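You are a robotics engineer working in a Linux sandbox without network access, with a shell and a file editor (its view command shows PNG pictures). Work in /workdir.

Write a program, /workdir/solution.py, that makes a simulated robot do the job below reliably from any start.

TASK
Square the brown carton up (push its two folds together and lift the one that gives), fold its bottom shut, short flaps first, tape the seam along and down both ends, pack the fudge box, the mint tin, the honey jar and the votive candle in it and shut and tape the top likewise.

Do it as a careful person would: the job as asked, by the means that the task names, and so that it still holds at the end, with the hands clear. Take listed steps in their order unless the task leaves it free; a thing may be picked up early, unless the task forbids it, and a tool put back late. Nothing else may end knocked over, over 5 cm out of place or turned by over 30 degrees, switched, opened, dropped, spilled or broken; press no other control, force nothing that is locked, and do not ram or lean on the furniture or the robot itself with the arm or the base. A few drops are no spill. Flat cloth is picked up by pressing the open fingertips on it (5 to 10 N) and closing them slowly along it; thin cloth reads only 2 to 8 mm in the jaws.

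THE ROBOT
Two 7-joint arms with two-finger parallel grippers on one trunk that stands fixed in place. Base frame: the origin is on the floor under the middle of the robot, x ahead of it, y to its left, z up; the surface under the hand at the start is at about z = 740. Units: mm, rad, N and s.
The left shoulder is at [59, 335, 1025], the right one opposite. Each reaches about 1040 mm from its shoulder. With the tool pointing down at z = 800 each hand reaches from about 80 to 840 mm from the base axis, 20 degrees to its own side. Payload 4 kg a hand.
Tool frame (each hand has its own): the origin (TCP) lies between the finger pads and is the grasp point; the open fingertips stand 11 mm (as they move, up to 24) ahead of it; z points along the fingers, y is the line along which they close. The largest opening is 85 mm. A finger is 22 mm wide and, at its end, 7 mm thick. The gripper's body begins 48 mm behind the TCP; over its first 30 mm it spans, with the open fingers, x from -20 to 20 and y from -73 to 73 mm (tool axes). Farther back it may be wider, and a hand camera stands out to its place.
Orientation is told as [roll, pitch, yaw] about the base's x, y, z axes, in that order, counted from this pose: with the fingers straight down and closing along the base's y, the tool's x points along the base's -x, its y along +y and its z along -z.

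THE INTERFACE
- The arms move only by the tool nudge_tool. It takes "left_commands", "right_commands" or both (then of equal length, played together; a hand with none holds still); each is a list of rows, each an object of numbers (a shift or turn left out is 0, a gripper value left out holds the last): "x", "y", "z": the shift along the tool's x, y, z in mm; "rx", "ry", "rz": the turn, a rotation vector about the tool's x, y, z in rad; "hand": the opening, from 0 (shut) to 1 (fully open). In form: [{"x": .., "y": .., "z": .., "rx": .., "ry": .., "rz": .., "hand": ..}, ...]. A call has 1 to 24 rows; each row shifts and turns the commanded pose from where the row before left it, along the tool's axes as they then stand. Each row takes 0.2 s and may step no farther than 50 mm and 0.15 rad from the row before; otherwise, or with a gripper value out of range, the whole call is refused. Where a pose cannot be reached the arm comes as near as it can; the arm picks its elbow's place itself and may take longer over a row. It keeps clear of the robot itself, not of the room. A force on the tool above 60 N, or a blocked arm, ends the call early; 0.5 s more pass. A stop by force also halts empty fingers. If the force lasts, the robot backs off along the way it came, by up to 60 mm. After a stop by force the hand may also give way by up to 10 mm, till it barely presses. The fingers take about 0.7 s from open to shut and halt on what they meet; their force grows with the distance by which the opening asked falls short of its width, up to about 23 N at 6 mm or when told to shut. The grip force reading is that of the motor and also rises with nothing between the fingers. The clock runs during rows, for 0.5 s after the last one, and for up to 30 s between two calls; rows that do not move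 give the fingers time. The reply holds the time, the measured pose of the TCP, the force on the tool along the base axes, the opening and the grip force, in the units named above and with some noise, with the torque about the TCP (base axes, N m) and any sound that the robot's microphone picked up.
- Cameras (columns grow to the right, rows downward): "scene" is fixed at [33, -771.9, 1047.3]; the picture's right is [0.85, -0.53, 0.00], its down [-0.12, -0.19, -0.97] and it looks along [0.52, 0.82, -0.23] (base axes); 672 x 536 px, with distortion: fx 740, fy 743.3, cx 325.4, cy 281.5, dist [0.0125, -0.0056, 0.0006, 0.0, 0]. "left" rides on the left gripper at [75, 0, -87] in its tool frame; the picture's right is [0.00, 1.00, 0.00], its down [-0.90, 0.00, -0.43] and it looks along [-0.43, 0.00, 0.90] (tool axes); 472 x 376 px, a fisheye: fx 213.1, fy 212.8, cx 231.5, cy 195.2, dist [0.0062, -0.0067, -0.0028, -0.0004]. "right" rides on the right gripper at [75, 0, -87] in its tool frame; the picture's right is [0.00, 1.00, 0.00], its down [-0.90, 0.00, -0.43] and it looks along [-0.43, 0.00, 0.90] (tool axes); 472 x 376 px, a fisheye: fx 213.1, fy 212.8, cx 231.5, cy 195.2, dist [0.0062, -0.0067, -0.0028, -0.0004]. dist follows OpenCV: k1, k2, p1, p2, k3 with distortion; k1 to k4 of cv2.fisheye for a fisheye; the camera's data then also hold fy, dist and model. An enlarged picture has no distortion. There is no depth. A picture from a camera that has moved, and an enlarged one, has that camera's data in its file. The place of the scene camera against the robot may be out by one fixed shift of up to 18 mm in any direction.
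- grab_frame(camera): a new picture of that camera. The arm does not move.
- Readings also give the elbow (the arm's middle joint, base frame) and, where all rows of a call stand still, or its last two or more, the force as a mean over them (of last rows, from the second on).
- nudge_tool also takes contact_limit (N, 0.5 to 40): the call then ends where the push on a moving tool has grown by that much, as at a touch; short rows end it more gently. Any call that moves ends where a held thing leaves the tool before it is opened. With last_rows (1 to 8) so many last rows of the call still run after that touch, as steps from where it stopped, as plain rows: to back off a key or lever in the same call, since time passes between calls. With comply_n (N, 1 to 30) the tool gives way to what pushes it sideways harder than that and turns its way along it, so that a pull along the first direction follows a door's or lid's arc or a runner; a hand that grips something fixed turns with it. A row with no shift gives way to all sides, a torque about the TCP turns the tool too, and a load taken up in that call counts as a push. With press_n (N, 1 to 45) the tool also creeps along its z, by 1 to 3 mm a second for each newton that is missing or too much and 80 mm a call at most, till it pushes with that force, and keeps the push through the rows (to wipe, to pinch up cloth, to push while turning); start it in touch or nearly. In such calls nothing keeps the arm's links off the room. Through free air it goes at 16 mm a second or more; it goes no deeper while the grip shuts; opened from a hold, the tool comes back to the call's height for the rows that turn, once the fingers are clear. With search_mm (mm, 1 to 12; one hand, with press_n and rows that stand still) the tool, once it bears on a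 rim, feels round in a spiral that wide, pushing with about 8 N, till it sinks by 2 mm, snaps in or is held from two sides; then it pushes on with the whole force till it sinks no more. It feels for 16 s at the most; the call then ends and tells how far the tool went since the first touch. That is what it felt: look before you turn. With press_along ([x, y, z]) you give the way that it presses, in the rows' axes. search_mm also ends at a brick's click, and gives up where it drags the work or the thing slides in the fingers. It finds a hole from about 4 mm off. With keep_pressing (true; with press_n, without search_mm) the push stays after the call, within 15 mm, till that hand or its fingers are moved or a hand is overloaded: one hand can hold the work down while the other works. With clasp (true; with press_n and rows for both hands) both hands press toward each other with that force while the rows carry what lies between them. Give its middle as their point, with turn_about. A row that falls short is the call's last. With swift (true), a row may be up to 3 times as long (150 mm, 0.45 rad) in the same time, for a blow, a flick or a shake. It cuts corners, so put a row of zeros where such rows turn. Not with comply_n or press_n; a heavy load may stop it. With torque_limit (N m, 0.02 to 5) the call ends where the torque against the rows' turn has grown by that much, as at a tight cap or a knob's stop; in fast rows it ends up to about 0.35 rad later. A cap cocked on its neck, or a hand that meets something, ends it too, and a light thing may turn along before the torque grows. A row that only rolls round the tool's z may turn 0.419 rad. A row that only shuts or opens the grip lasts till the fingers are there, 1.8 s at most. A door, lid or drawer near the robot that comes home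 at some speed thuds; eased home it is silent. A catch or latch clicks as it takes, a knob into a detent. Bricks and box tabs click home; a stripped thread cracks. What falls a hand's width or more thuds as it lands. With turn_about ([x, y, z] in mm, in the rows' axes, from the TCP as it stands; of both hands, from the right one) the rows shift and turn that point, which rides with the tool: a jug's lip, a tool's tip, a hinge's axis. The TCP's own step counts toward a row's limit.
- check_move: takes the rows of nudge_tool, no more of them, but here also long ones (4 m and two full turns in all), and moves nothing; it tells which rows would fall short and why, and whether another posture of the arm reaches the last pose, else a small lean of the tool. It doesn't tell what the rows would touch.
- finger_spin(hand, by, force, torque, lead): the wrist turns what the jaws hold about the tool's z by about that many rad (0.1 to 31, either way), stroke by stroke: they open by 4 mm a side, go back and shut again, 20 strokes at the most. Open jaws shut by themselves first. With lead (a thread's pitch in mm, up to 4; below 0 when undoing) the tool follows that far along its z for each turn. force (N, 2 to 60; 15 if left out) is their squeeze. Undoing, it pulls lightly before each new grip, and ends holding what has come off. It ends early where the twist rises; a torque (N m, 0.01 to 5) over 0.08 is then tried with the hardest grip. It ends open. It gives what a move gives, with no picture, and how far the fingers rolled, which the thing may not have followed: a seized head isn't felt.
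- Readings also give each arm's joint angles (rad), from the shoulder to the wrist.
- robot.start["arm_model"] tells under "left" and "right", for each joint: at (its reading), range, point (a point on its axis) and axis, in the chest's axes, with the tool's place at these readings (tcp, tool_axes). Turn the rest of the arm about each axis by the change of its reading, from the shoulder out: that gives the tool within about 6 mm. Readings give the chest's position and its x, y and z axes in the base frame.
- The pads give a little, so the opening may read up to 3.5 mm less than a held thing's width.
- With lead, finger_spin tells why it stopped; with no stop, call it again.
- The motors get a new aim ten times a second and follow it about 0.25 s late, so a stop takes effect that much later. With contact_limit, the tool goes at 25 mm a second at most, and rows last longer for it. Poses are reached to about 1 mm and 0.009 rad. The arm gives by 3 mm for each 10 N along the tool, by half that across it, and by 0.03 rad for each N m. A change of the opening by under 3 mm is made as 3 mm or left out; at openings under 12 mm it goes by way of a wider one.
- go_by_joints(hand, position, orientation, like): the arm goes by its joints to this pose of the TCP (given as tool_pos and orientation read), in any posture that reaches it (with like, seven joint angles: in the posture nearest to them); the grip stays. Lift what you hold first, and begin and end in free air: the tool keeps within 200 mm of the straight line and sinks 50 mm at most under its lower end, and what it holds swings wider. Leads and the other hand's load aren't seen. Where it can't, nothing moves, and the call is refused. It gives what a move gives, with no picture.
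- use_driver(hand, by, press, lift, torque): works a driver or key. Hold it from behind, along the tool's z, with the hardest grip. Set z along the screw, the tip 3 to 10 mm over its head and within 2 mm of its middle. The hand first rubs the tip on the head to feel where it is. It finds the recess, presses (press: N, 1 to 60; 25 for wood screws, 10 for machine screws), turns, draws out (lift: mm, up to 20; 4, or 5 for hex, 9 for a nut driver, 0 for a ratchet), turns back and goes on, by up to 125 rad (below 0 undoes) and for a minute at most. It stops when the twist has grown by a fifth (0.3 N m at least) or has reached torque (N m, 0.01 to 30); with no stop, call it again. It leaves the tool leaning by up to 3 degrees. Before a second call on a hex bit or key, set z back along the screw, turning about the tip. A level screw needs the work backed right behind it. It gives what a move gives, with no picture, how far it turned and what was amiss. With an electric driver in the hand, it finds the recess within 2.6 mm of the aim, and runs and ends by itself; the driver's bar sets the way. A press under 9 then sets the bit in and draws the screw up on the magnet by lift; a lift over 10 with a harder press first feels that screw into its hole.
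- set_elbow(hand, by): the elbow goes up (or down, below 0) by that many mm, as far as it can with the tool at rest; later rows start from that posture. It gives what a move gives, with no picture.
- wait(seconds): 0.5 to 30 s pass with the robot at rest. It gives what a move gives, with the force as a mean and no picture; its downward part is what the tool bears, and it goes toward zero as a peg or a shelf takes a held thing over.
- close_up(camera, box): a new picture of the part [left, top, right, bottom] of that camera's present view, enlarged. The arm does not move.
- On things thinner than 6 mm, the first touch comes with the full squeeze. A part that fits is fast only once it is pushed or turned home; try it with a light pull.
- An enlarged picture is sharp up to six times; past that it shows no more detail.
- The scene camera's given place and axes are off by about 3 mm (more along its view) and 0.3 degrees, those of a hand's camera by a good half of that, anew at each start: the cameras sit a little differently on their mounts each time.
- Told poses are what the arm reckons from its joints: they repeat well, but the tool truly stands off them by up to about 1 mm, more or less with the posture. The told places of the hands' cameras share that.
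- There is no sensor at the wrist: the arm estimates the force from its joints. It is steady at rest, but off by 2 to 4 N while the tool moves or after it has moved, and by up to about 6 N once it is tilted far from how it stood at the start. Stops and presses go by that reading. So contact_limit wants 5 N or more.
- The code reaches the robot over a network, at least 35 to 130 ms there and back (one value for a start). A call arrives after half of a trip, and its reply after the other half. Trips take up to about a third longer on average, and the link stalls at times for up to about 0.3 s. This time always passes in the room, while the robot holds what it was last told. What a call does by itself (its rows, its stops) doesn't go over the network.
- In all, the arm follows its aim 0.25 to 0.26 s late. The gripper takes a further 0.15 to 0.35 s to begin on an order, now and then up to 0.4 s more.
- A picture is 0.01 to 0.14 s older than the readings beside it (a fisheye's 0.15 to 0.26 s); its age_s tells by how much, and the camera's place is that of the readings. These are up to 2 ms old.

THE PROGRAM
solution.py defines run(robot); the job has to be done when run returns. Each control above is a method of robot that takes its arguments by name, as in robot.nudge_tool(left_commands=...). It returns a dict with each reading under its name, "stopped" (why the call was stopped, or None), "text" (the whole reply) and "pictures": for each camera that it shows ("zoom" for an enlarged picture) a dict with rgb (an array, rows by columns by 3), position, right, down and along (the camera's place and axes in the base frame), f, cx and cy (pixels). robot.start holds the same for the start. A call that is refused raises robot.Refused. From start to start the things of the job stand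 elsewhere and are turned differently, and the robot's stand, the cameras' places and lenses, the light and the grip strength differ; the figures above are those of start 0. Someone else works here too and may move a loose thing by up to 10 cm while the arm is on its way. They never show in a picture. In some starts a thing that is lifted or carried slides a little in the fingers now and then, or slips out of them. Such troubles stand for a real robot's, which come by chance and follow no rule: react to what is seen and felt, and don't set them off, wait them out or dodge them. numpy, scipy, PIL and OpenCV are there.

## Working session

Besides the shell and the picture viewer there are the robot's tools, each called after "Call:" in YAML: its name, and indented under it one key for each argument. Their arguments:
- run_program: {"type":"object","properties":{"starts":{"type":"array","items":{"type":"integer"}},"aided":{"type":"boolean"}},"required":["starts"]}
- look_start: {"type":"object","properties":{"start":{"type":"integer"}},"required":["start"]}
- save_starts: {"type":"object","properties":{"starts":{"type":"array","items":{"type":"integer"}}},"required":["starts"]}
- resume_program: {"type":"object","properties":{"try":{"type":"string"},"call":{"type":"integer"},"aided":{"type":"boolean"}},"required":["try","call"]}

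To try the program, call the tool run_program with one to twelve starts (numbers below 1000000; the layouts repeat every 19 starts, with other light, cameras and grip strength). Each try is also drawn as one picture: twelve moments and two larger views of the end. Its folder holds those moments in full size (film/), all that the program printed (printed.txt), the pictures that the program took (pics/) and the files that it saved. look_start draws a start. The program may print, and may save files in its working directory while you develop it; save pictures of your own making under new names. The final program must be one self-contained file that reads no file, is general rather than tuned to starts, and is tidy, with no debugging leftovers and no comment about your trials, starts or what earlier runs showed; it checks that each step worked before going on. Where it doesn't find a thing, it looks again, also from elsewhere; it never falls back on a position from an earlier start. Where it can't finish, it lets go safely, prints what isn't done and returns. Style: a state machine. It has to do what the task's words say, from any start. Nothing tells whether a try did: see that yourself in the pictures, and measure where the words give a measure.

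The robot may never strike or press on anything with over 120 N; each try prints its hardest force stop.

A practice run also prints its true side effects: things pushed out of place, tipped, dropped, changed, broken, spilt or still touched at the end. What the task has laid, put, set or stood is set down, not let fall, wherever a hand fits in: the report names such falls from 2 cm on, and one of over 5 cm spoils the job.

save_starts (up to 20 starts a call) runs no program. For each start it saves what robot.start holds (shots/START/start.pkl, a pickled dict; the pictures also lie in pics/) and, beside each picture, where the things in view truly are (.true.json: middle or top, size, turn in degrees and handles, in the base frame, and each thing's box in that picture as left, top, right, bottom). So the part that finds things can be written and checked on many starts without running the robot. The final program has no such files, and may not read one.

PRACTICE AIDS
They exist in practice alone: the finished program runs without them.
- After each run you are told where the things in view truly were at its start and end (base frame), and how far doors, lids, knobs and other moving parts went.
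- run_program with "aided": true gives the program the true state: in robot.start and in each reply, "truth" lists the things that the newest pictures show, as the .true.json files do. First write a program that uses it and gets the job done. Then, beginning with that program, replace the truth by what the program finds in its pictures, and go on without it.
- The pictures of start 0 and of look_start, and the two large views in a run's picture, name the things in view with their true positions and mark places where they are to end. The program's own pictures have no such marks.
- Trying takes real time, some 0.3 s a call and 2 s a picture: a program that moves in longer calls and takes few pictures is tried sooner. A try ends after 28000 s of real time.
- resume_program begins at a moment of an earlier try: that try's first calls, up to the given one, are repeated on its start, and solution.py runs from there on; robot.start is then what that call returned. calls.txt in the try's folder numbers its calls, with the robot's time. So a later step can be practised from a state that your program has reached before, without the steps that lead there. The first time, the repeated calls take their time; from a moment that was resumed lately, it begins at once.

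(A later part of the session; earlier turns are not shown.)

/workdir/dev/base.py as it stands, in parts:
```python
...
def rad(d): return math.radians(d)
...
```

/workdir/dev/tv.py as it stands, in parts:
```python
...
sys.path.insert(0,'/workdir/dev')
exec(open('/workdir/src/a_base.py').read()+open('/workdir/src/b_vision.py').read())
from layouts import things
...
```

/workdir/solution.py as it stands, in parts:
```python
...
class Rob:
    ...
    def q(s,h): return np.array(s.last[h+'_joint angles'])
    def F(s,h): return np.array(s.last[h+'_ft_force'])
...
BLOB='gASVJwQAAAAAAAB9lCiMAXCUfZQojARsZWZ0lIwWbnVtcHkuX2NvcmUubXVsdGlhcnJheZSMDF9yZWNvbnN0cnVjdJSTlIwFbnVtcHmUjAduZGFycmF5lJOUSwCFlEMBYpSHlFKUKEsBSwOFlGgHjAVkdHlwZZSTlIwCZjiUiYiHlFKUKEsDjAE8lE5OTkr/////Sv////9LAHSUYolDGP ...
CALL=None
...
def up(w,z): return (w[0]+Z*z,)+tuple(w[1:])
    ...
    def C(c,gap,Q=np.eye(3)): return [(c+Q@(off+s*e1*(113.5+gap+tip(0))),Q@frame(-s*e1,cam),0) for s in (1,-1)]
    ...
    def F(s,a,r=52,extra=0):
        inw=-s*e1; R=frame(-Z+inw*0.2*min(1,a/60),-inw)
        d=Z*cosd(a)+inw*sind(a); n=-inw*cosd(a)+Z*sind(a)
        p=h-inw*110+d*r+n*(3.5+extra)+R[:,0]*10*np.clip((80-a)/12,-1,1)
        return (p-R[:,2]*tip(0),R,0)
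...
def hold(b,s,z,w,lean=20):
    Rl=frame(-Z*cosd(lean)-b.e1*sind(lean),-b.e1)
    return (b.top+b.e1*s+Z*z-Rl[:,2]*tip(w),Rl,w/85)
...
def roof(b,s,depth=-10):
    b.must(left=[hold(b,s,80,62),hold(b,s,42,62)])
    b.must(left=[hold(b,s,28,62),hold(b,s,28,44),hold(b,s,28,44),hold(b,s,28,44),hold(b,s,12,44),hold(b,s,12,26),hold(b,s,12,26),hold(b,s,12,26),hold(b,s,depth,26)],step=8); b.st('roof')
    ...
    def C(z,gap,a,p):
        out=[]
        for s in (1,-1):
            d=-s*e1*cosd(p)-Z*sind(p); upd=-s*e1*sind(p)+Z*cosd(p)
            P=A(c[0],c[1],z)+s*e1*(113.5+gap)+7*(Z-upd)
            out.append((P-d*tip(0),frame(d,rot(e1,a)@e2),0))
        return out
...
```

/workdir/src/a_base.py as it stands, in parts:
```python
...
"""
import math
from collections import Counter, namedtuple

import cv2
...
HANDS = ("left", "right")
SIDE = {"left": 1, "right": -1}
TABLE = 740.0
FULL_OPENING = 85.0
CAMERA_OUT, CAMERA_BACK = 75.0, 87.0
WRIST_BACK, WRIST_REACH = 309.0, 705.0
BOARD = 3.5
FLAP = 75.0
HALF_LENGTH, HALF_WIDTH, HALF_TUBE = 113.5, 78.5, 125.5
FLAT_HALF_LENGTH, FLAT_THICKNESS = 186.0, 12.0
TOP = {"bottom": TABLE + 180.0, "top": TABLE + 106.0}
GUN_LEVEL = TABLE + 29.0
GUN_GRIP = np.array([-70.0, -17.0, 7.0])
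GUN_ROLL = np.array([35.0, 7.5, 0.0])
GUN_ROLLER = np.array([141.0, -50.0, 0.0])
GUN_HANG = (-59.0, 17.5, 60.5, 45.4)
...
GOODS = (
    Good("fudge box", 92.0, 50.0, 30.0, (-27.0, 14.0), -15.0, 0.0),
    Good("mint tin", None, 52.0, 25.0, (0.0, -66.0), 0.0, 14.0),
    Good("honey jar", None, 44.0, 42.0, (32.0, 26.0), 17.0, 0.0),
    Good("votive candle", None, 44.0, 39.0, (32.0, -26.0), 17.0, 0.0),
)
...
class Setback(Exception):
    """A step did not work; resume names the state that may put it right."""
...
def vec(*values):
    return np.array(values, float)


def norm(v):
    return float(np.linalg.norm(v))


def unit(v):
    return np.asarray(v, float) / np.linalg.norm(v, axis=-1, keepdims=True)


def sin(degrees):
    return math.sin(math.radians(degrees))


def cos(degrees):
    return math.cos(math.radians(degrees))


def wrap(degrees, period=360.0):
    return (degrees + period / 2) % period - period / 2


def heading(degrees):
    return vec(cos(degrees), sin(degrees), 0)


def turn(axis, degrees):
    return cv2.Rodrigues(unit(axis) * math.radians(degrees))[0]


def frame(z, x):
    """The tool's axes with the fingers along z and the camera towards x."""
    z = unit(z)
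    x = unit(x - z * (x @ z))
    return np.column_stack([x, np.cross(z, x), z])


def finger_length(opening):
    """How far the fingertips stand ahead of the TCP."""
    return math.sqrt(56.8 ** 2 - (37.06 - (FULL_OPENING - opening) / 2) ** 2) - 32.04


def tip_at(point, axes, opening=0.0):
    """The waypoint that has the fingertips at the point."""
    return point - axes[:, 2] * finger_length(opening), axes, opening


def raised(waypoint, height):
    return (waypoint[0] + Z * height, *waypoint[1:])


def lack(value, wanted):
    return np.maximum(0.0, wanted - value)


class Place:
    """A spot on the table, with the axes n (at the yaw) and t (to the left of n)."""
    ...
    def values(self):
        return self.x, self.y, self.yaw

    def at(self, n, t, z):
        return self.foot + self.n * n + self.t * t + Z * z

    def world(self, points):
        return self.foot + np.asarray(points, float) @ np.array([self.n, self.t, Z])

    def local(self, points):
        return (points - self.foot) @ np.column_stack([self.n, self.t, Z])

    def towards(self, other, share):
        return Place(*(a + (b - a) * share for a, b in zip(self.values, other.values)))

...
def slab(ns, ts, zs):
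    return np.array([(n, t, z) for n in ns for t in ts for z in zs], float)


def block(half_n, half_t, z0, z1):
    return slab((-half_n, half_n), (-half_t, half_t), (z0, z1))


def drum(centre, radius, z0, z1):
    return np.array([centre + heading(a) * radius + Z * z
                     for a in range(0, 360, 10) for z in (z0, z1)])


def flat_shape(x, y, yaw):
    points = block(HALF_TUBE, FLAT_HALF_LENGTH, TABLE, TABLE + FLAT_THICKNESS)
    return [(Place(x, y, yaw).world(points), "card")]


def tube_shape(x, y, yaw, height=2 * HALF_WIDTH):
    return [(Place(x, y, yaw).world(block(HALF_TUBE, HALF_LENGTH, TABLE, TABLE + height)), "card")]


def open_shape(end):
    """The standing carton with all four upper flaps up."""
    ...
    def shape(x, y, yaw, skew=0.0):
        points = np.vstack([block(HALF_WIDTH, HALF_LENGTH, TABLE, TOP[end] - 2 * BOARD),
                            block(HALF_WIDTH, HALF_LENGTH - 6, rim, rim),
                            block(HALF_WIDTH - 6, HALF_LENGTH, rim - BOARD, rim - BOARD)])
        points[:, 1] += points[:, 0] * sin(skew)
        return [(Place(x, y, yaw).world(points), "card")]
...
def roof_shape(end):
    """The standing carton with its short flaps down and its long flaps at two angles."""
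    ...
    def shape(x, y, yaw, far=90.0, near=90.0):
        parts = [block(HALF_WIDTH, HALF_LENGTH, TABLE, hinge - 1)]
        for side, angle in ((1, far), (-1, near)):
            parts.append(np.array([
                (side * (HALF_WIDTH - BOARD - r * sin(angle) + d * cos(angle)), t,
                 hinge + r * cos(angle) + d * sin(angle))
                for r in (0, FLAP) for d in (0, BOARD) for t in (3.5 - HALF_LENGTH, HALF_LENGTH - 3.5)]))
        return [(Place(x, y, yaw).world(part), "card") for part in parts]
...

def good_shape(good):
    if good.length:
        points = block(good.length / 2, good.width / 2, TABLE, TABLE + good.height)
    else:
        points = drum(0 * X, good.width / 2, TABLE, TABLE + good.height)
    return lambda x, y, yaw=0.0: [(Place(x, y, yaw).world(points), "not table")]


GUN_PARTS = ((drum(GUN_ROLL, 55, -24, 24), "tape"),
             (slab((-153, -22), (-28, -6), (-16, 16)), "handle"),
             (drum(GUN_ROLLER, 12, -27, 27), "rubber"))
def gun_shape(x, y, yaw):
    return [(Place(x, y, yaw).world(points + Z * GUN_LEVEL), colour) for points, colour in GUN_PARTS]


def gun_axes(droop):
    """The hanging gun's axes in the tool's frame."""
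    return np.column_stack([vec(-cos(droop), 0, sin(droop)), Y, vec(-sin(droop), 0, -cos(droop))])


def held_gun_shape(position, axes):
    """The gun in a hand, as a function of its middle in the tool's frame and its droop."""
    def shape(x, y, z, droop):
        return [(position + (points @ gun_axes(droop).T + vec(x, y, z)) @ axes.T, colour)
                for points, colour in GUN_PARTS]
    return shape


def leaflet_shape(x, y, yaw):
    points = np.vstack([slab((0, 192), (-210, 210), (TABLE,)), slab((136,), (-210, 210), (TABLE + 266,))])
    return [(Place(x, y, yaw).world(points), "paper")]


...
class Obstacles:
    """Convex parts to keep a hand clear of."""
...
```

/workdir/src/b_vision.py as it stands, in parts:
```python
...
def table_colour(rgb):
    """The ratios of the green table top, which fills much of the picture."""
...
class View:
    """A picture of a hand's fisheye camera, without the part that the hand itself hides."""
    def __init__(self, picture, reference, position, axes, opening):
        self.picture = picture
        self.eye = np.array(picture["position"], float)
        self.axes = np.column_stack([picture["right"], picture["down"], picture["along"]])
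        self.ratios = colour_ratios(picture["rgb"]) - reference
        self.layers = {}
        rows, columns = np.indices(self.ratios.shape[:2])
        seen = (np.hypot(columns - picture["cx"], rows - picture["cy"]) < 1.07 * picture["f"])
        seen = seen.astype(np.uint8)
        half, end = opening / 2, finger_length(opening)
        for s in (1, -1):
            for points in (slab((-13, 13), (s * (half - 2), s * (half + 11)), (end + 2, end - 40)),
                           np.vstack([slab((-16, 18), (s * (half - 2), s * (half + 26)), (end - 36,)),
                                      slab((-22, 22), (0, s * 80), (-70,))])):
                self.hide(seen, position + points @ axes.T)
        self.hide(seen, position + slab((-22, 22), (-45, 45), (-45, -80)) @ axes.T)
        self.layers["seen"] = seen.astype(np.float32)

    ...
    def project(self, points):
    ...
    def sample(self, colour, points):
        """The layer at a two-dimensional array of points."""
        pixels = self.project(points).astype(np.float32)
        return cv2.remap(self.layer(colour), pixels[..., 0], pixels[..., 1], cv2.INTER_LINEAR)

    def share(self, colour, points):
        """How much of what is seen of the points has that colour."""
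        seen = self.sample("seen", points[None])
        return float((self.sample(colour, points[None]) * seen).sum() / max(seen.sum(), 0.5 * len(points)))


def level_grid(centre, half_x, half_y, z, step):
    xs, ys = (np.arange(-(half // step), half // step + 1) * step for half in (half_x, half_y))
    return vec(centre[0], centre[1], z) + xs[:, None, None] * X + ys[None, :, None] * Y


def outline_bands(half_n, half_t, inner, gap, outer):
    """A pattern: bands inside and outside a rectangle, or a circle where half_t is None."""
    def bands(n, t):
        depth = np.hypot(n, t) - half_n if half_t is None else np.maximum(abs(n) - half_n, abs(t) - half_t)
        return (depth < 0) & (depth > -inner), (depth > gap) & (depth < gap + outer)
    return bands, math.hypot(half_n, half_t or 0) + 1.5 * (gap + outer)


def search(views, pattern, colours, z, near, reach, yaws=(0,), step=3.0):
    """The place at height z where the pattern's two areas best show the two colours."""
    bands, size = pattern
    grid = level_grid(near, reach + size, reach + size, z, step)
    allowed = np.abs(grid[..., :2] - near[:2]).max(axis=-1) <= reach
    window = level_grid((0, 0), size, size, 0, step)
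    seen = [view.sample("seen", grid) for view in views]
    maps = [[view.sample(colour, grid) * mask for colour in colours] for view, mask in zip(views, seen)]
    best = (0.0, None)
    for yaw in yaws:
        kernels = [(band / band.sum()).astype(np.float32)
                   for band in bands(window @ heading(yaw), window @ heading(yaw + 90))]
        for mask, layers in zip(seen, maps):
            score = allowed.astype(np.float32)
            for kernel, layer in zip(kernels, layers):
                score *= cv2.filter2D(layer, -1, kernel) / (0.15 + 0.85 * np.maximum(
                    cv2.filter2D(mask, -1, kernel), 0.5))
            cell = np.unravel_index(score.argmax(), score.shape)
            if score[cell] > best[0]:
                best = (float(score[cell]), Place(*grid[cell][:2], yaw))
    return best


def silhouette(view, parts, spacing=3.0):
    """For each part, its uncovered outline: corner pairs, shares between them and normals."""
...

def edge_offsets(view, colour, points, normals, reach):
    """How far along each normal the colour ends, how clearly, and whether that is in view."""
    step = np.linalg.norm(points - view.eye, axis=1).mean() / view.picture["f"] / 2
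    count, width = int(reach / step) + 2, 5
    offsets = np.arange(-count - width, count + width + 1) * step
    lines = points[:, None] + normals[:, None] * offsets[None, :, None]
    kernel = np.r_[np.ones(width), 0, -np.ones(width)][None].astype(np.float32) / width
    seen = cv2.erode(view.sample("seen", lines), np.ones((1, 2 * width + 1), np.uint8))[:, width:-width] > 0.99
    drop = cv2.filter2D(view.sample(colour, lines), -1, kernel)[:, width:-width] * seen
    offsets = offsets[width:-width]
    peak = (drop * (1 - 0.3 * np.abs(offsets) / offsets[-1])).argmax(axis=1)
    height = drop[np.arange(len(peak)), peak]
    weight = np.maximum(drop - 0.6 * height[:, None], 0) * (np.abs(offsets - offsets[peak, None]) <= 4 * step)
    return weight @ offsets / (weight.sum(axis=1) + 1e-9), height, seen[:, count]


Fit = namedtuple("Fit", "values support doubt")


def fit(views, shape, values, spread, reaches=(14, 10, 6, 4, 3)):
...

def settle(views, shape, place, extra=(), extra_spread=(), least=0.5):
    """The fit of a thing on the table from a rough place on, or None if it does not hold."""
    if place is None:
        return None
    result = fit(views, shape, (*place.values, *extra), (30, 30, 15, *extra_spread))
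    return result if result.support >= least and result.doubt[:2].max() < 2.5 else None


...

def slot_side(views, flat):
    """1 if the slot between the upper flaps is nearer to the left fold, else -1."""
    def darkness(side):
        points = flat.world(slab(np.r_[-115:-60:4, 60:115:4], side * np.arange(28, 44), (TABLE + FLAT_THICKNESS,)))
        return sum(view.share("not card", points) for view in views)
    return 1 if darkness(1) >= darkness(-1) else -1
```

```bash
cd /workdir; python3 - <<'EOF'
s=open('src/b_vision.py').read()
old=s[s.index("def edge_offsets"):s.index("Fit = namedtuple")]
new='''def edge_offsets(view, colour, points, normals, reach):
    """How far along each normal the colour ends, how clearly, and whether that is in view."""
    step = np.linalg.norm(points - view.eye, axis=1).mean() / view.picture["f"] / 2
    count, width = int(reach / step) + 3, 6
    offsets = np.arange(-count - width, count + width + 1) * step
    lines = points[:, None] + normals[:, None] * offsets[None, :, None]
    kernel = np.r_[np.ones(width), 0, -np.ones(width)][None].astype(np.float32) / width
    seen = cv2.erode(view.sample("seen", lines), np.ones((1, 2 * width + 1), np.uint8)) > 0.99
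    drop = cv2.filter2D(view.sample(colour, lines), -1, kernel) * seen
    peak = (drop * (1 - 0.3 * np.abs(offsets) / offsets[-1]))[:, width:-width].argmax(axis=1) + width
    rows, window = np.arange(len(peak)), np.arange(-4, width + 1)
    blend = view.sample("rgb", lines)[rows[:, None], peak[:, None] + window]
    blend = blend - blend[:, -1:]
    inside = (blend * blend[:, :1]).sum(axis=2) / ((blend[:, :1] ** 2).sum(axis=2) + 1e-6)
    edge = offsets[peak] + (window[0] - 0.5 + np.clip(inside, 0, 1).sum(axis=1)) * step
    return edge, drop[rows, peak], seen[:, count + width]


'''
s=s.replace(old,new).replace("        self.layers = {}\n","        self.layers = {\"rgb\": np.asarray(picture[\"rgb\"], np.float32)}\n")
open('src/b_vision.py','w').write(s)
EOF
cd dev; python3 t1.py | cut -c1-150
```

```text
0.8469347357749939 <tv.Place object at 0x7f5eeaf4a550>
[140.3 146.4] [[-0.36000001430511475, 0.2199999988079071, -0.49000000953674316], [0.5600000023841858, 0.6200000047683716, -0.3499999940395355], [-0.23
0.8978977799415588 <tv.Place object at 0x7f5eeb98bc50>
[ 86.8 125.9] [[-0.33000001311302185, 0.18000000715255737, -0.5400000214576721], [0.6100000143051147, 0.6800000071525574, -0.36000001430511475], [-0.2
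[-128.4  125.2 -258.9  105.4    0.3   91.8] [3.2 1.7 1.6 2.5 0.3 4.3]
3 [  37.1    9.3   53.  -151.3  -24.    -5.4  140.4  -49.2   11.3   82.7] [-122.7  284.7 1156.4]
4 [  37.3   11.4   51.6 -147.1  -21.1   -4.3  138.1  -43.8   12.2   75.1] [  13.1  242.7 1106.6]
5 [  38.8    6.1   53.2 -151.7  -29.3  -10.6  150.1  -46.     5.6   90.8] [ -99.6  128.5 1155.5]
6 [  35.     4.5   53.9 -151.2  -29.6   -8.6  138.4  -46.6   15.    74.4] [  42.9  325.  1104. ]
10 [  34.1    8.6   53.2 -153.8  -26.8   -7.2  141.   -50.    12.    80.6] [-230.7  292.1 1132.3]
11 [  35.8    8.    53.8 -153.   -12.7  -11.1  140.8  -51.4   11.6   82.8] [  27.6   53.2 1090.7]
13 [  34.7    6.4   54.5 -155.3  -29.4   -9.3  140.6  -54.    11.9   80.2] [  51.7  111.1 1092.3]
15 [  33.4    7.    52.8 -153.   -26.    -7.6  135.5  -43.5   17.9   65.7] [  79.   143.8 1060.1]
17 [  35.5   10.6   52.9 -149.6  -23.6   -2.6  138.5  -47.    12.2   76.9] [  43.3  287.8 1125.5]
18 [  34.8    6.8   53.7 -153.5  -27.1   -8.5  139.1  -51.9   12.3   78.1] [  20.7  228.1 1123.1]
2 [  35.9    7.4   51.9 -152.   -26.6   -7.9  138.8  -49.7   11.    72.4] [ -44.8  162.8 1144. ]
16 [  35.3    7.3   53.6 -152.6  -27.3   -9.9  139.7  -50.1   12.4   75.7] [  14.2  224.2 1069.7]
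[  35.4    7.3   53.2 -152.3  -26.7   -8.2  139.4  -49.4   12.1   77.5] [1.4 1.9 0.8 2.  4.5 2.4 3.4 3.1 2.7 6. ]
```

View /workdir/pics/m.png

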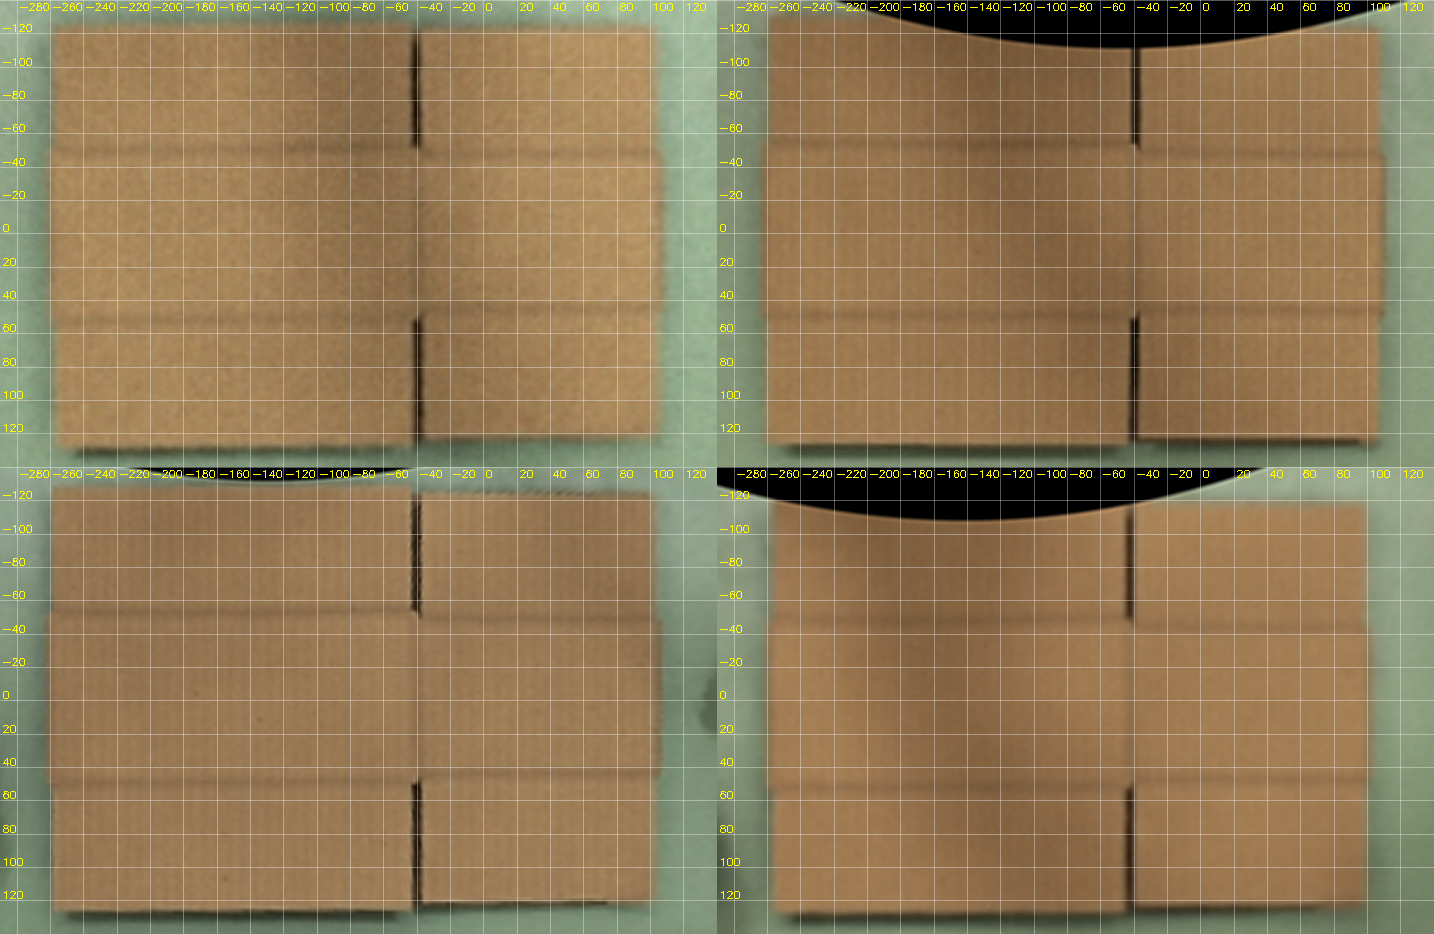

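```bash
cd /workdir; python3 - <<'EOF'
s=open('src/a_base.py').read()
s=s.replace("FLAT_HALF_LENGTH, FLAT_THICKNESS = 186.0, 12.0","FLAT_HALF_LENGTH, FLAT_THICKNESS = 185.0, 10.0")
s=s.replace('''    points = block(HALF_TUBE, FLAT_HALF_LENGTH, TABLE, TABLE + FLAT_THICKNESS)
    return [(Place(x, y, yaw).world(points), "card")]''','''    return [(Place(x, y, yaw).world(block(half_n, half_t, TABLE, TABLE + FLAT_THICKNESS)), "card")
            for half_n, half_t in ((HALF_TUBE, FLAT_HALF_LENGTH - 3), (HALF_TUBE - FLAP, FLAT_HALF_LENGTH))]''')
s=s.replace("drum(GUN_ROLL, 55, -24, 24)","drum(GUN_ROLL, 54, -24, 24)").replace("(-28, -6), (-16, 16)","(-27, -7), (-16, 16)")
s=s.replace("import math\n","import math\nimport re\n")
open('src/a_base.py','w').write(s)
s=open('src/b_vision.py').read()
s=s.replace('''"""The place at height z where the pattern's two areas best show the two colours."""''','''"""Where at height z the pattern's two areas best show the two colours: score, place, view."""''')
s=s.replace("best = (0.0, None)","best = (0.0, None, None)").replace("for mask, layers in zip(seen, maps):","for view, mask, layers in zip(views, seen, maps):").replace("Place(*grid[cell][:2], yaw))","Place(*grid[cell][:2], yaw), view)")
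old=s[s.index("def settle"):s.index("def slot_side")]
new='''def settle(views, shape, place, extra=(), least=0.5):
    """The fit of a thing on the table from a rough place on, or None if it does not hold."""
    result = fit(views, shape, (*place.values, *extra), (30, 30, 15, *[20] * len(extra)))
    return result if result.support >= least and result.doubt[:2].max() < 2.5 else None


def find_carton(views, form, near, reach):
    """The fit of the carton in that form, at the place expected or within reach of it."""
    result = settle(views, form.shape, near, form.extra, least=0.7)
    if result:
        return result
    score, place, view = search(views, outline_bands(*form.half_sizes, 10, 2, 10), ("card", "not card"),
                                form.level, near.foot, reach, range(-88, 90, 4), 4.0)
    return settle([view], form.shape, place, form.extra) if score > 0.25 else None


def find_good(views, good, near, reach):
    half = good.width / 2
    sizes, yaws = ((good.length / 2, half), range(-90, 90, 10)) if good.length else ((half, None), (0,))
    score, place, view = search(views, outline_bands(*sizes, 60, 5, 12), (good.name, "table"),
                                TABLE + good.height, near.foot, reach, yaws)
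    result = score > 0.25 and settle([view], good_shape(good), place, least=0.4)
    return Place(*result.values) if result else None


def find_gun(views, near, reach):
    """The gun's place, from the roll about its hub and the way that the handle points."""
    score, roll, view = search(views, outline_bands(36, None, 36, 4, 13), ("handle", "tape"),
                               GUN_LEVEL + 24, near.foot, reach)
    if score < 0.3:
        return None
    handle = slab(np.arange(-145, -30, 5), (-22, -17, -12), (GUN_LEVEL + 16,))
    places = [Place(*Place(roll.x, roll.y, yaw).world(-GUN_ROLL)[:2], yaw) for yaw in range(-180, 180, 2)]
    place = max(places, key=lambda p: view.share("handle", p.world(handle)))
    result = settle([view], gun_shape, place, least=0.4)
    return Place(*result.values) if result else None


def find_leaflet(views, near, reach):
    """The middle of the leaflet's white lower edge."""
    def bands(n, t):
        return ((n > 0) & (n < 10) & (abs(t) < 205),
                (n > -16) & (n < -4) & (abs(t) < 205) | (n > 0) & (n < 25) & (abs(abs(t) - 245) < 20))
    score, place, _ = search(views, (bands, 280), ("paper", "not paper"), TABLE, near.foot, reach,
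                             range(-30, 31, 2), 4.0)
    return place if score > 0.3 else None


'''
s=s.replace(old,new)
open('src/b_vision.py','w').write(s)
s=open('src/a_base.py').read()
s=s.replace('''def good_shape(good):''','''# A form of the carton: its shape, that shape's further values, and its outline from above.
Form = namedtuple("Form", "name shape extra half_sizes level")
FLAT = Form("flat", flat_shape, (), (HALF_TUBE, FLAT_HALF_LENGTH), TABLE + FLAT_THICKNESS)
TUBE = Form("squared up", tube_shape, (2 * HALF_WIDTH,), (HALF_TUBE, HALF_LENGTH), TABLE + 2 * HALF_WIDTH)


def open_form(end):
    return Form("open", open_shape(end), (0.0,), (HALF_WIDTH, HALF_LENGTH), TOP[end] + FLAP - BOARD)


def roof_form(end, angle):
    return Form("folded", roof_shape(end), (angle, angle), (HALF_WIDTH, HALF_LENGTH), TOP[end])


def good_shape(good):''')
s=s.replace("def tube_shape(x, y, yaw, height=2 * HALF_WIDTH):","def tube_shape(x, y, yaw, height):")
open('src/a_base.py','w').write(s)
EOF
cat > src/c_motion.py <<'EOF'
# ---------------------------------------------------------------- motion

class Arm:
    """One arm's kinematics, to foresee which way round its wrist can turn."""

    def __init__(self, start, hand):
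        model = start["arm_model"][hand]
        chest, origin = np.array(start["chest axes"], float).T, np.array(start["chest position"], float)
        self.zero = np.array(model["at"], float)
        self.points = np.array(model["point"]) @ chest.T + origin
        self.axes = unit(model["axis"]) @ chest.T
        self.tcp = chest @ np.array(model["tcp"]) + origin
        self.tool = Rotation.from_matrix(chest @ np.array(model["tool_axes"]).T).as_matrix()
        self.shoulder = self.points[1]

    def forward(self, joints):
        rotation, shift, points, axes = np.eye(3), np.zeros(3), [], []
        for point, axis, angle in zip(self.points, self.axes, joints - self.zero):
            points.append(rotation @ point + shift)
            axes.append(rotation @ axis)
            step = cv2.Rodrigues(axes[-1] * angle)[0]
            rotation, shift = step @ rotation, step @ (shift - points[-1]) + points[-1]
        return rotation @ self.tcp + shift, rotation @ self.tool, np.array(points), np.array(axes)

    def follow(self, joints, position, orientation):
        """The joint angles next to these that reach the pose, joint limits aside."""
        for _ in range(8):
            tcp, tool, points, axes = self.forward(joints)
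            error = np.r_[(position - tcp) / 300, cv2.Rodrigues(orientation @ tool.T)[0].ravel()]
            if norm(error) < 2e-3:
                break
            jacobian = np.vstack([np.cross(axes, tcp - points).T / 300, axes.T])
            step = jacobian.T @ np.linalg.solve(jacobian @ jacobian.T + 1e-3 * np.eye(6), error)
            joints = joints + step * min(1, 0.5 / np.abs(step).max())
        return joints

    def stretch(self, position, orientation, *_):
        """How far the wrist is from the shoulder in that pose."""
        return norm(position - orientation[:, 2] * WRIST_BACK - self.shoulder)


def swing_and_twist(start, end, extra_twist=0.0):
    """The way from one orientation to another as a function of 0..1, and its angle in rad."""
    axis = np.cross(start[:, 2], end[:, 2])
    swing = math.atan2(norm(axis), start[:, 2] @ end[:, 2])
    axis = unit(axis) if norm(axis) > 1e-9 else start[:, 0]
    rest = (cv2.Rodrigues(axis * swing)[0] @ start).T @ end
    twist = math.atan2(rest[1, 0], rest[0, 0]) + extra_twist
    return (lambda s: cv2.Rodrigues(axis * swing * s)[0] @ start @ cv2.Rodrigues(Z * twist * s)[0],
            math.hypot(swing, twist))


class Hands:
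    """Both arms, moved through waypoints in the base frame."""

    def __init__(self, robot):
        self.robot, self.reading = robot, robot.start
        self.arms = {hand: Arm(robot.start, hand) for hand in HANDS}
        self.aim = {hand: self.pose(hand) for hand in HANDS}
        self.zero = {hand: np.zeros(3) for hand in HANDS}
        self.load = dict.fromkeys(HANDS)
        self.table = {}

    def pose(self, hand):
        orientation = Rotation.from_euler("xyz", self.reading[hand + "_orientation"]).as_matrix()
        return np.array(self.reading[hand + "_tool_pos"], float), orientation @ np.diag([-1.0, 1.0, -1.0])

    def opening(self, hand):
        return float(np.clip(self.reading[hand + "_width"], 0, FULL_OPENING))

    def force(self, hand):
        """The force on the tool since the last true_up."""
        return np.array(self.reading[hand + "_ft_force"], float) - self.zero[hand]

    def true_up(self, *hands):
        """In free air: take the measured pose for the aim and the measured force for none."""
        for hand in hands or HANDS:
            position, orientation = self.pose(hand)
            askew = Rotation.from_matrix(orientation.T @ self.aim[hand][1]).magnitude() > 0.015
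            self.aim[hand] = position, orientation if askew else self.aim[hand][1]
            self.zero[hand] = np.array(self.reading[hand + "_ft_force"], float)

    def wait(self, seconds):
        self.reading = self.robot.wait(seconds=seconds)

    def view(self, hand, picture):
        if hand not in self.table:
            self.table[hand] = table_colour(picture["rgb"])
        return View(picture, self.table[hand], *self.pose(hand), self.opening(hand))

    def look(self, *hands):
        self.wait(0.5)
        return [self.view(hand, self.robot.grab_frame(camera=hand)["pictures"][hand]) for hand in hands]

    def grip(self, hand, opening):
        self.go(**{hand: [(*self.aim[hand], opening)]})
        self.wait(0.5)

    def shifted(self, hand, shift, *opening):
        return (self.aim[hand][0] + shift, self.aim[hand][1], *opening)

    def both(self, pairs, **options):
        """Go through pairs of (left, right) waypoints."""
        return self.go([pair[0] for pair in pairs], [pair[1] for pair in pairs], **options)

    def go(self, left=(), right=(), step=48.0, spin=0.145, touch=None):
        """Go through the waypoints, the hands reaching their k-th ones together.

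        With touch, a push of that many N ends the move, and the result is False.
        """
        ways = {hand: list(way) for hand, way in zip(HANDS, (left, right)) if len(way)}
        poses = {hand: [] for hand in ways}
        last = {hand: self.aim[hand] for hand in ways}
        joints = {hand: np.array(self.reading[hand + "_joint angles"], float) for hand in ways}
        for k in range(max(map(len, ways.values()))):
            legs, count = {}, 1
            for hand, way in ways.items():
                position, orientation, *opening = way[min(k, len(way) - 1)]
                path, angle, joints[hand] = self.leg(hand, joints[hand], last[hand], (position, orientation))
                legs[hand] = last[hand][0], position, path, opening
                count = max(count, math.ceil(max(norm(position - last[hand][0]) / step, angle / spin) - 1e-6))
                last[hand] = position, orientation
            for hand, (start, end, path, opening) in legs.items():
                poses[hand] += [(start + (end - start) * s, path(s), *opening)
                                for s in np.arange(1, count + 1) / count]
        return self.play(poses, touch)

    def leg(self, hand, joints, start, end):
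        """How to turn between two poses: the long way round where the wrist's stop is between."""
        path, angle = swing_and_twist(start[1], end[1])
        count = int(norm(end[0] - start[0]) / 120 + angle / 0.5) + 1
        for s in np.arange(1, count + 1) / count:
            joints = self.arms[hand].follow(joints, start[0] + (end[0] - start[0]) * s, path(s))
        if abs(joints[6]) > math.pi + 0.15 and angle > 0.5:
            arm, full = self.arms[hand], -2 * math.pi * np.sign(joints[6])
            path, angle = swing_and_twist(start[1], end[1], full * np.sign(arm.axes[6] @ arm.tool[:, 2]))
            joints = joints + full * np.eye(7)[6]
        return path, angle, joints

    def play(self, poses, touch):
        """Send the poses as rows, 24 to a call."""
        for first in range(0, max(map(len, poses.values())), 24):
            arguments = {"contact_limit": touch} if touch else {}
            for hand, way in poses.items():
                rows = arguments[hand + "_commands"] = []
                for position, orientation, *opening in way[first:first + 24]:
                    here, axes = self.aim[hand]
                    change = np.r_[axes.T @ (position - here), Rotation.from_matrix(axes.T @ orientation).as_rotvec()]
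                    rows.append(dict(zip(("x", "y", "z", "rx", "ry", "rz"), map(float, change))))
                    if opening:
                        rows[-1]["hand"] = min(1.0, opening[0] / FULL_OPENING)
                    self.aim[hand] = position, orientation
            self.reading = self.robot.nudge_tool(**arguments)
            stop = self.reading["stopped"] or ""
            short = re.search(r"[^\n]*out of reach[^\n]*", self.reading["text"])
            if not (stop or short):
                continue
            aims = self.aim
            self.aim = {hand: self.pose(hand) if stop or hand in poses else aims[hand] for hand in HANDS}
            if "left the tool" in stop:
                row = first + int(re.search(r"row (\d+)", stop).group(1))
                rest = {hand: way[min(row, len(way) - 1):] for hand, way in poses.items()}
                self.wait(0.5)
                self.check_loads()
                return self.go(**{hand: rest.get(hand, [aims[hand]]) for hand in HANDS}, touch=touch)
            if touch and "contact" in stop:
                return False
            raise Setback(stop or short.group(0))
        self.check_loads()
        return True

    def check_loads(self):
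        for hand, load in self.load.items():
            if load and self.opening(hand) < 8:
                self.load[hand] = None
                raise Setback(f"the {load} slipped out of the {hand} hand")


def above(point, distance, yaw=0.0, opening=FULL_OPENING):
    """The waypoint that has a hand's camera that far over the point."""
    return (point + Z * (distance - CAMERA_BACK) - heading(yaw) * CAMERA_OUT,
            frame(-Z, heading(yaw)), opening)


def clasp(point, along, gap, camera, slant):
    """Both shut hands at the carton's end walls, their fingers slanted about the camera's side."""
    outward, pair = np.cross(camera, along), []
    for side in (1, -1):
        axes = frame(-side * along * cos(slant) - outward * sin(slant), camera)
        upper_edge = 7 * (outward * cos(slant) - side * along * sin(slant))
        pair.append(tip_at(point + side * along * (HALF_LENGTH + gap) + 7 * outward - upper_edge, axes))
    return pair


EOF
cat > src/d_job.py <<'EOF'
# ---------------------------------------------------------------- the job

STEPS = ("square the carton up", "fold the bottom shut", "tape the bottom", "turn the carton over",
         *("pack the " + good.name for good in GOODS), "fold the top shut", "tape the top")
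SAFE_LEVEL = TABLE + 330.0
MOST_SETBACKS = 3


class Job:
    """The state machine: each state is a method that returns the name of the next one."""

    def __init__(self, robot):
        self.robot, self.hands = robot, Hands(robot)
        self.end = "bottom"
        self.done = []
        self.carton = Place(450, -150)
        self.station = self.gun = self.leaflet = self.gun_hang = None
        self.goods = {}
        self.side = 1

    def run(self):
        state, setbacks = "survey", Counter()
        while state:
            try:
                state = self.step(state)
            except (Setback, self.robot.Refused) as setback:
                print(f"{state} ({self.end}): {setback}")
                setbacks[state, len(self.done)] += 1
                going_on = self.let_go() and setbacks[state, len(self.done)] <= MOST_SETBACKS
                state = (getattr(setback, "resume", None) or state) if going_on else None
        missing = [step for step in STEPS if step not in self.done]
        print("Not done: " + ", ".join(missing) if missing else "The carton is packed and taped.")

    def step(self, state):
        return getattr(self, state)()

    def tick(self, step):
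        if step not in self.done:
            self.done.append(step)

    def let_go(self):
        return False

    # ------------------------------------------------------------ looking

    def surroundings(self, without=None):
        """The convex parts of what stands about the carton."""
        parts = [(block(2000, 2000, 0, TABLE - 30), "table")]
        parts += leaflet_shape(*self.leaflet.values) if self.leaflet else []
        parts += gun_shape(*self.gun.values) if "tape gun" not in self.hands.load.values() else []
        for good in GOODS:
            if good.name in self.goods and good != without:
                parts += good_shape(good)(*self.goods[good.name].values)
        return parts

    def parked(self, hand):
        y = float(np.clip(self.carton.y + SIDE[hand] * 360, -620, 620))
        return vec(380, y, SAFE_LEVEL), frame(-Z, X), FULL_OPENING

    def locate(self, form, lost=None):
        """Find the carton in that form from above; gives the fit's further values."""
        for distance, shift in ((210, 0 * X), (300, -40 * X), (330, 50 * X - 60 * Y)):
            top = self.carton.at(0, 0, form.level) + shift
            self.hands.go([self.parked("left")], [above(top, distance)])
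            result = find_carton(self.hands.look("right"), form, self.carton, 170)
            if result:
                self.carton = Place(*result.values[:2], wrap(result.values[2], 180))
                self.hands.true_up()
                if norm(self.carton.foot[:2] - top[:2]) < 70:
                    return result.values[3:]
        raise Setback(f"the carton is not seen {form.name}", lost)

    def survey(self):
        """Find everything from above and choose where the carton is to stand."""
        hands = self.hands
        views = []
        if not hands.table:
            views = [hands.view(hand, self.robot.start["pictures"][hand]) for hand in HANDS]
            flat = find_carton(views, FLAT, self.carton, 350)
            self.carton = Place(*flat.values) if flat else self.carton
        for shift in (20 * X, -70 * X - 60 * Y, 80 * X + 60 * Y):
            centre = vec(np.clip(self.carton.x, 380, 520), np.clip(self.carton.y, -330, -60), TABLE) + shift
            hands.go([above(centre + 380 * Y, 470)], [above(centre - 40 * Y, 470)])
            fresh = hands.look(*HANDS)
            views += fresh
            flat = find_carton(fresh[1:], FLAT, self.carton, 350)
            self.carton = Place(*flat.values[:2], wrap(flat.values[2], 180)) if flat else self.carton
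            self.gun = find_gun(fresh, self.carton, 600) or self.gun
            self.leaflet = find_leaflet(views, Place(700, self.carton.y), 300)
            for good in GOODS:
                place = find_good(fresh, good, Place(470, self.carton.y + 250), 380)
                self.goods.update({good.name: place} if place else {})
            if flat and self.gun and len(self.goods) == len(GOODS):
                self.side = slot_side(fresh[1:], self.carton)
                self.station = self.choose_station(views)
                return "square_up"
        raise Setback("the carton, the tape gun or one of the goods is not found")

    def choose_station(self, views):
        """The place with the most room for the carton and the hands, well within reach."""
        grid = level_grid((450, -200), 300, 330, TABLE, 5)
        bare = np.max([view.sample("table", grid) * view.sample("seen", grid) for view in views], axis=0)
        inside = np.all(np.abs(self.carton.local(grid)[..., :2]) < (HALF_TUBE + 8, FLAT_HALF_LENGTH + 8), axis=-1)
        taken = grid[cv2.blur(np.maximum(bare, inside).astype(np.float32), (3, 3)) < 0.4]
        goods = np.array([place.foot for place in self.goods.values()])
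        gun = self.gun.world([GUN_ROLL, GUN_GRIP, GUN_ROLLER])
        leaflet = self.leaflet.world(slab((0,), range(-210, 211, 30), (0,))) if self.leaflet else None

        def cost(place):
            def gap(points, half_n=HALF_WIDTH):
                return np.linalg.norm(np.maximum(np.abs(place.local(points)[:, :2]) - (half_n, HALF_LENGTH), 0), axis=1)
            total = ((place.x - 440) / 10) ** 2 + ((place.y + 200) / 12) ** 2
            total += 5 * (gap(taken, HALF_TUBE) < 6).sum()
            total += (lack(gap(goods), 90) ** 2).sum() / 4 + (lack(gap(gun), (115, 110, 60)) ** 2).sum() / 4
            return total + (0 if leaflet is None else lack(gap(leaflet).min(), 105) ** 2 / 6)
        return min((Place(x, y) for x in range(370, 521, 10) for y in range(-330, -99, 10)), key=cost)

    # ------------------------------------------------------------ erecting

    def fold_fingers(self, offset, lifted, backed, lift_lean=4.0, back_lean=0.0):
        """Both hands' waypoints with the fingers' inner edges at two points (along, height)."""
        along, pair = self.carton.t * self.side, []
        for (v, z), lean, outward in ((lifted, lift_lean, along), (backed, back_lean, -along)):
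            axes = turn(self.carton.n * self.side, -lean) @ frame(-Z, outward)
            pair.append(tip_at(self.carton.at(offset, 0, TABLE + z) + along * v + axes[:, 0] * 11, axes))
        return pair[::self.side]

    def rolled_fingers(self, offset, opened, rolled, squeeze, hinge, depth, back_lean, lift_lean):
        """The fingers at the folds of the carton, opened by one angle and rolled by another."""
        short = opened - rolled
        lifted = vec(hinge, BOARD) + 220 * vec(cos(rolled), sin(rolled))
        backed = vec(hinge, BOARD) + 150 * vec(-cos(short), sin(short))
        across = unit(backed - lifted) * squeeze
        lifted += across + BOARD * vec(max(sin(rolled), sin(min(short, 90))), -1)
        lifted[1] = max(lifted[1], 1.5 + 11 * sin(lift_lean))
        slope = max(back_lean, short - 90)
        backed -= across + BOARD * vec(sin(short), cos(short)) + depth[0] * vec(sin(slope), cos(slope))
        return self.fold_fingers(offset, lifted, backed - vec(0, depth[1]), lift_lean, back_lean)

    def square_up(self):
        """Push the folds together, lift the one that gives and bend the carton past square."""
        hands, fold, things = self.hands, FLAT_HALF_LENGTH, Obstacles(self.surroundings())
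        for _ in range(4):
            offset = max(range(-40, 41, 5), key=lambda n: min(6, *(
                things.room(*pose) for pose in self.fold_fingers(n, (fold + 7, 10), (-fold - 7, 10)))) - abs(n) / 20)
            hands.both([self.fold_fingers(offset, (fold + 7, 90), (-fold - 7, 90))])
            result = find_carton(hands.look(*HANDS), FLAT, self.carton, 150)
            if not result:
                raise Setback("the flat carton is not where it was", "survey")
            before, self.carton = self.carton, Place(*result.values[:2], wrap(result.values[2], 180))
            if self.carton.distance(before) < 12 and abs(self.carton.yaw - before.yaw) < 4:
                break
        hands.true_up()
        hands.both([self.fold_fingers(offset, (fold + 7, z), (-fold - 7, z)) for z in (70, 18)], step=25)
        hands.both([self.fold_fingers(offset, (fold + gap, z), (-fold - gap, 1)) for gap, z in
                    ((7, 1.5), (-4, 1.5), (-8, 16.5), (-14, 16.5))], step=5)

        def roll(rows, step):
            hands.both([self.rolled_fingers(offset, opened, rolled, squeeze, hinge, (depth, 0), back_lean, lift_lean)
                        for opened, rolled, squeeze, hinge, depth, back_lean, lift_lean in rows], step=step)
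        roll([(8, 8, 14, -35, 0, 0, 4), (12, 12, 10, -35, 0, 0, 4), (20, 20, 6, -37, 0, 0, 4)], 8)
        roll([(25, 12, 6, -45, 0, 0, 4), (30, 0, 5, -55, 0, 0, 4), (45, 0, 4, -65, 2, 8, 4)], 12)
        roll([(60, 0, 4, -75, 6, 16, 6), (75, 0, 4, -75, 12, 20, 14), (90, 2, 4, -75, 20, 22, 28),
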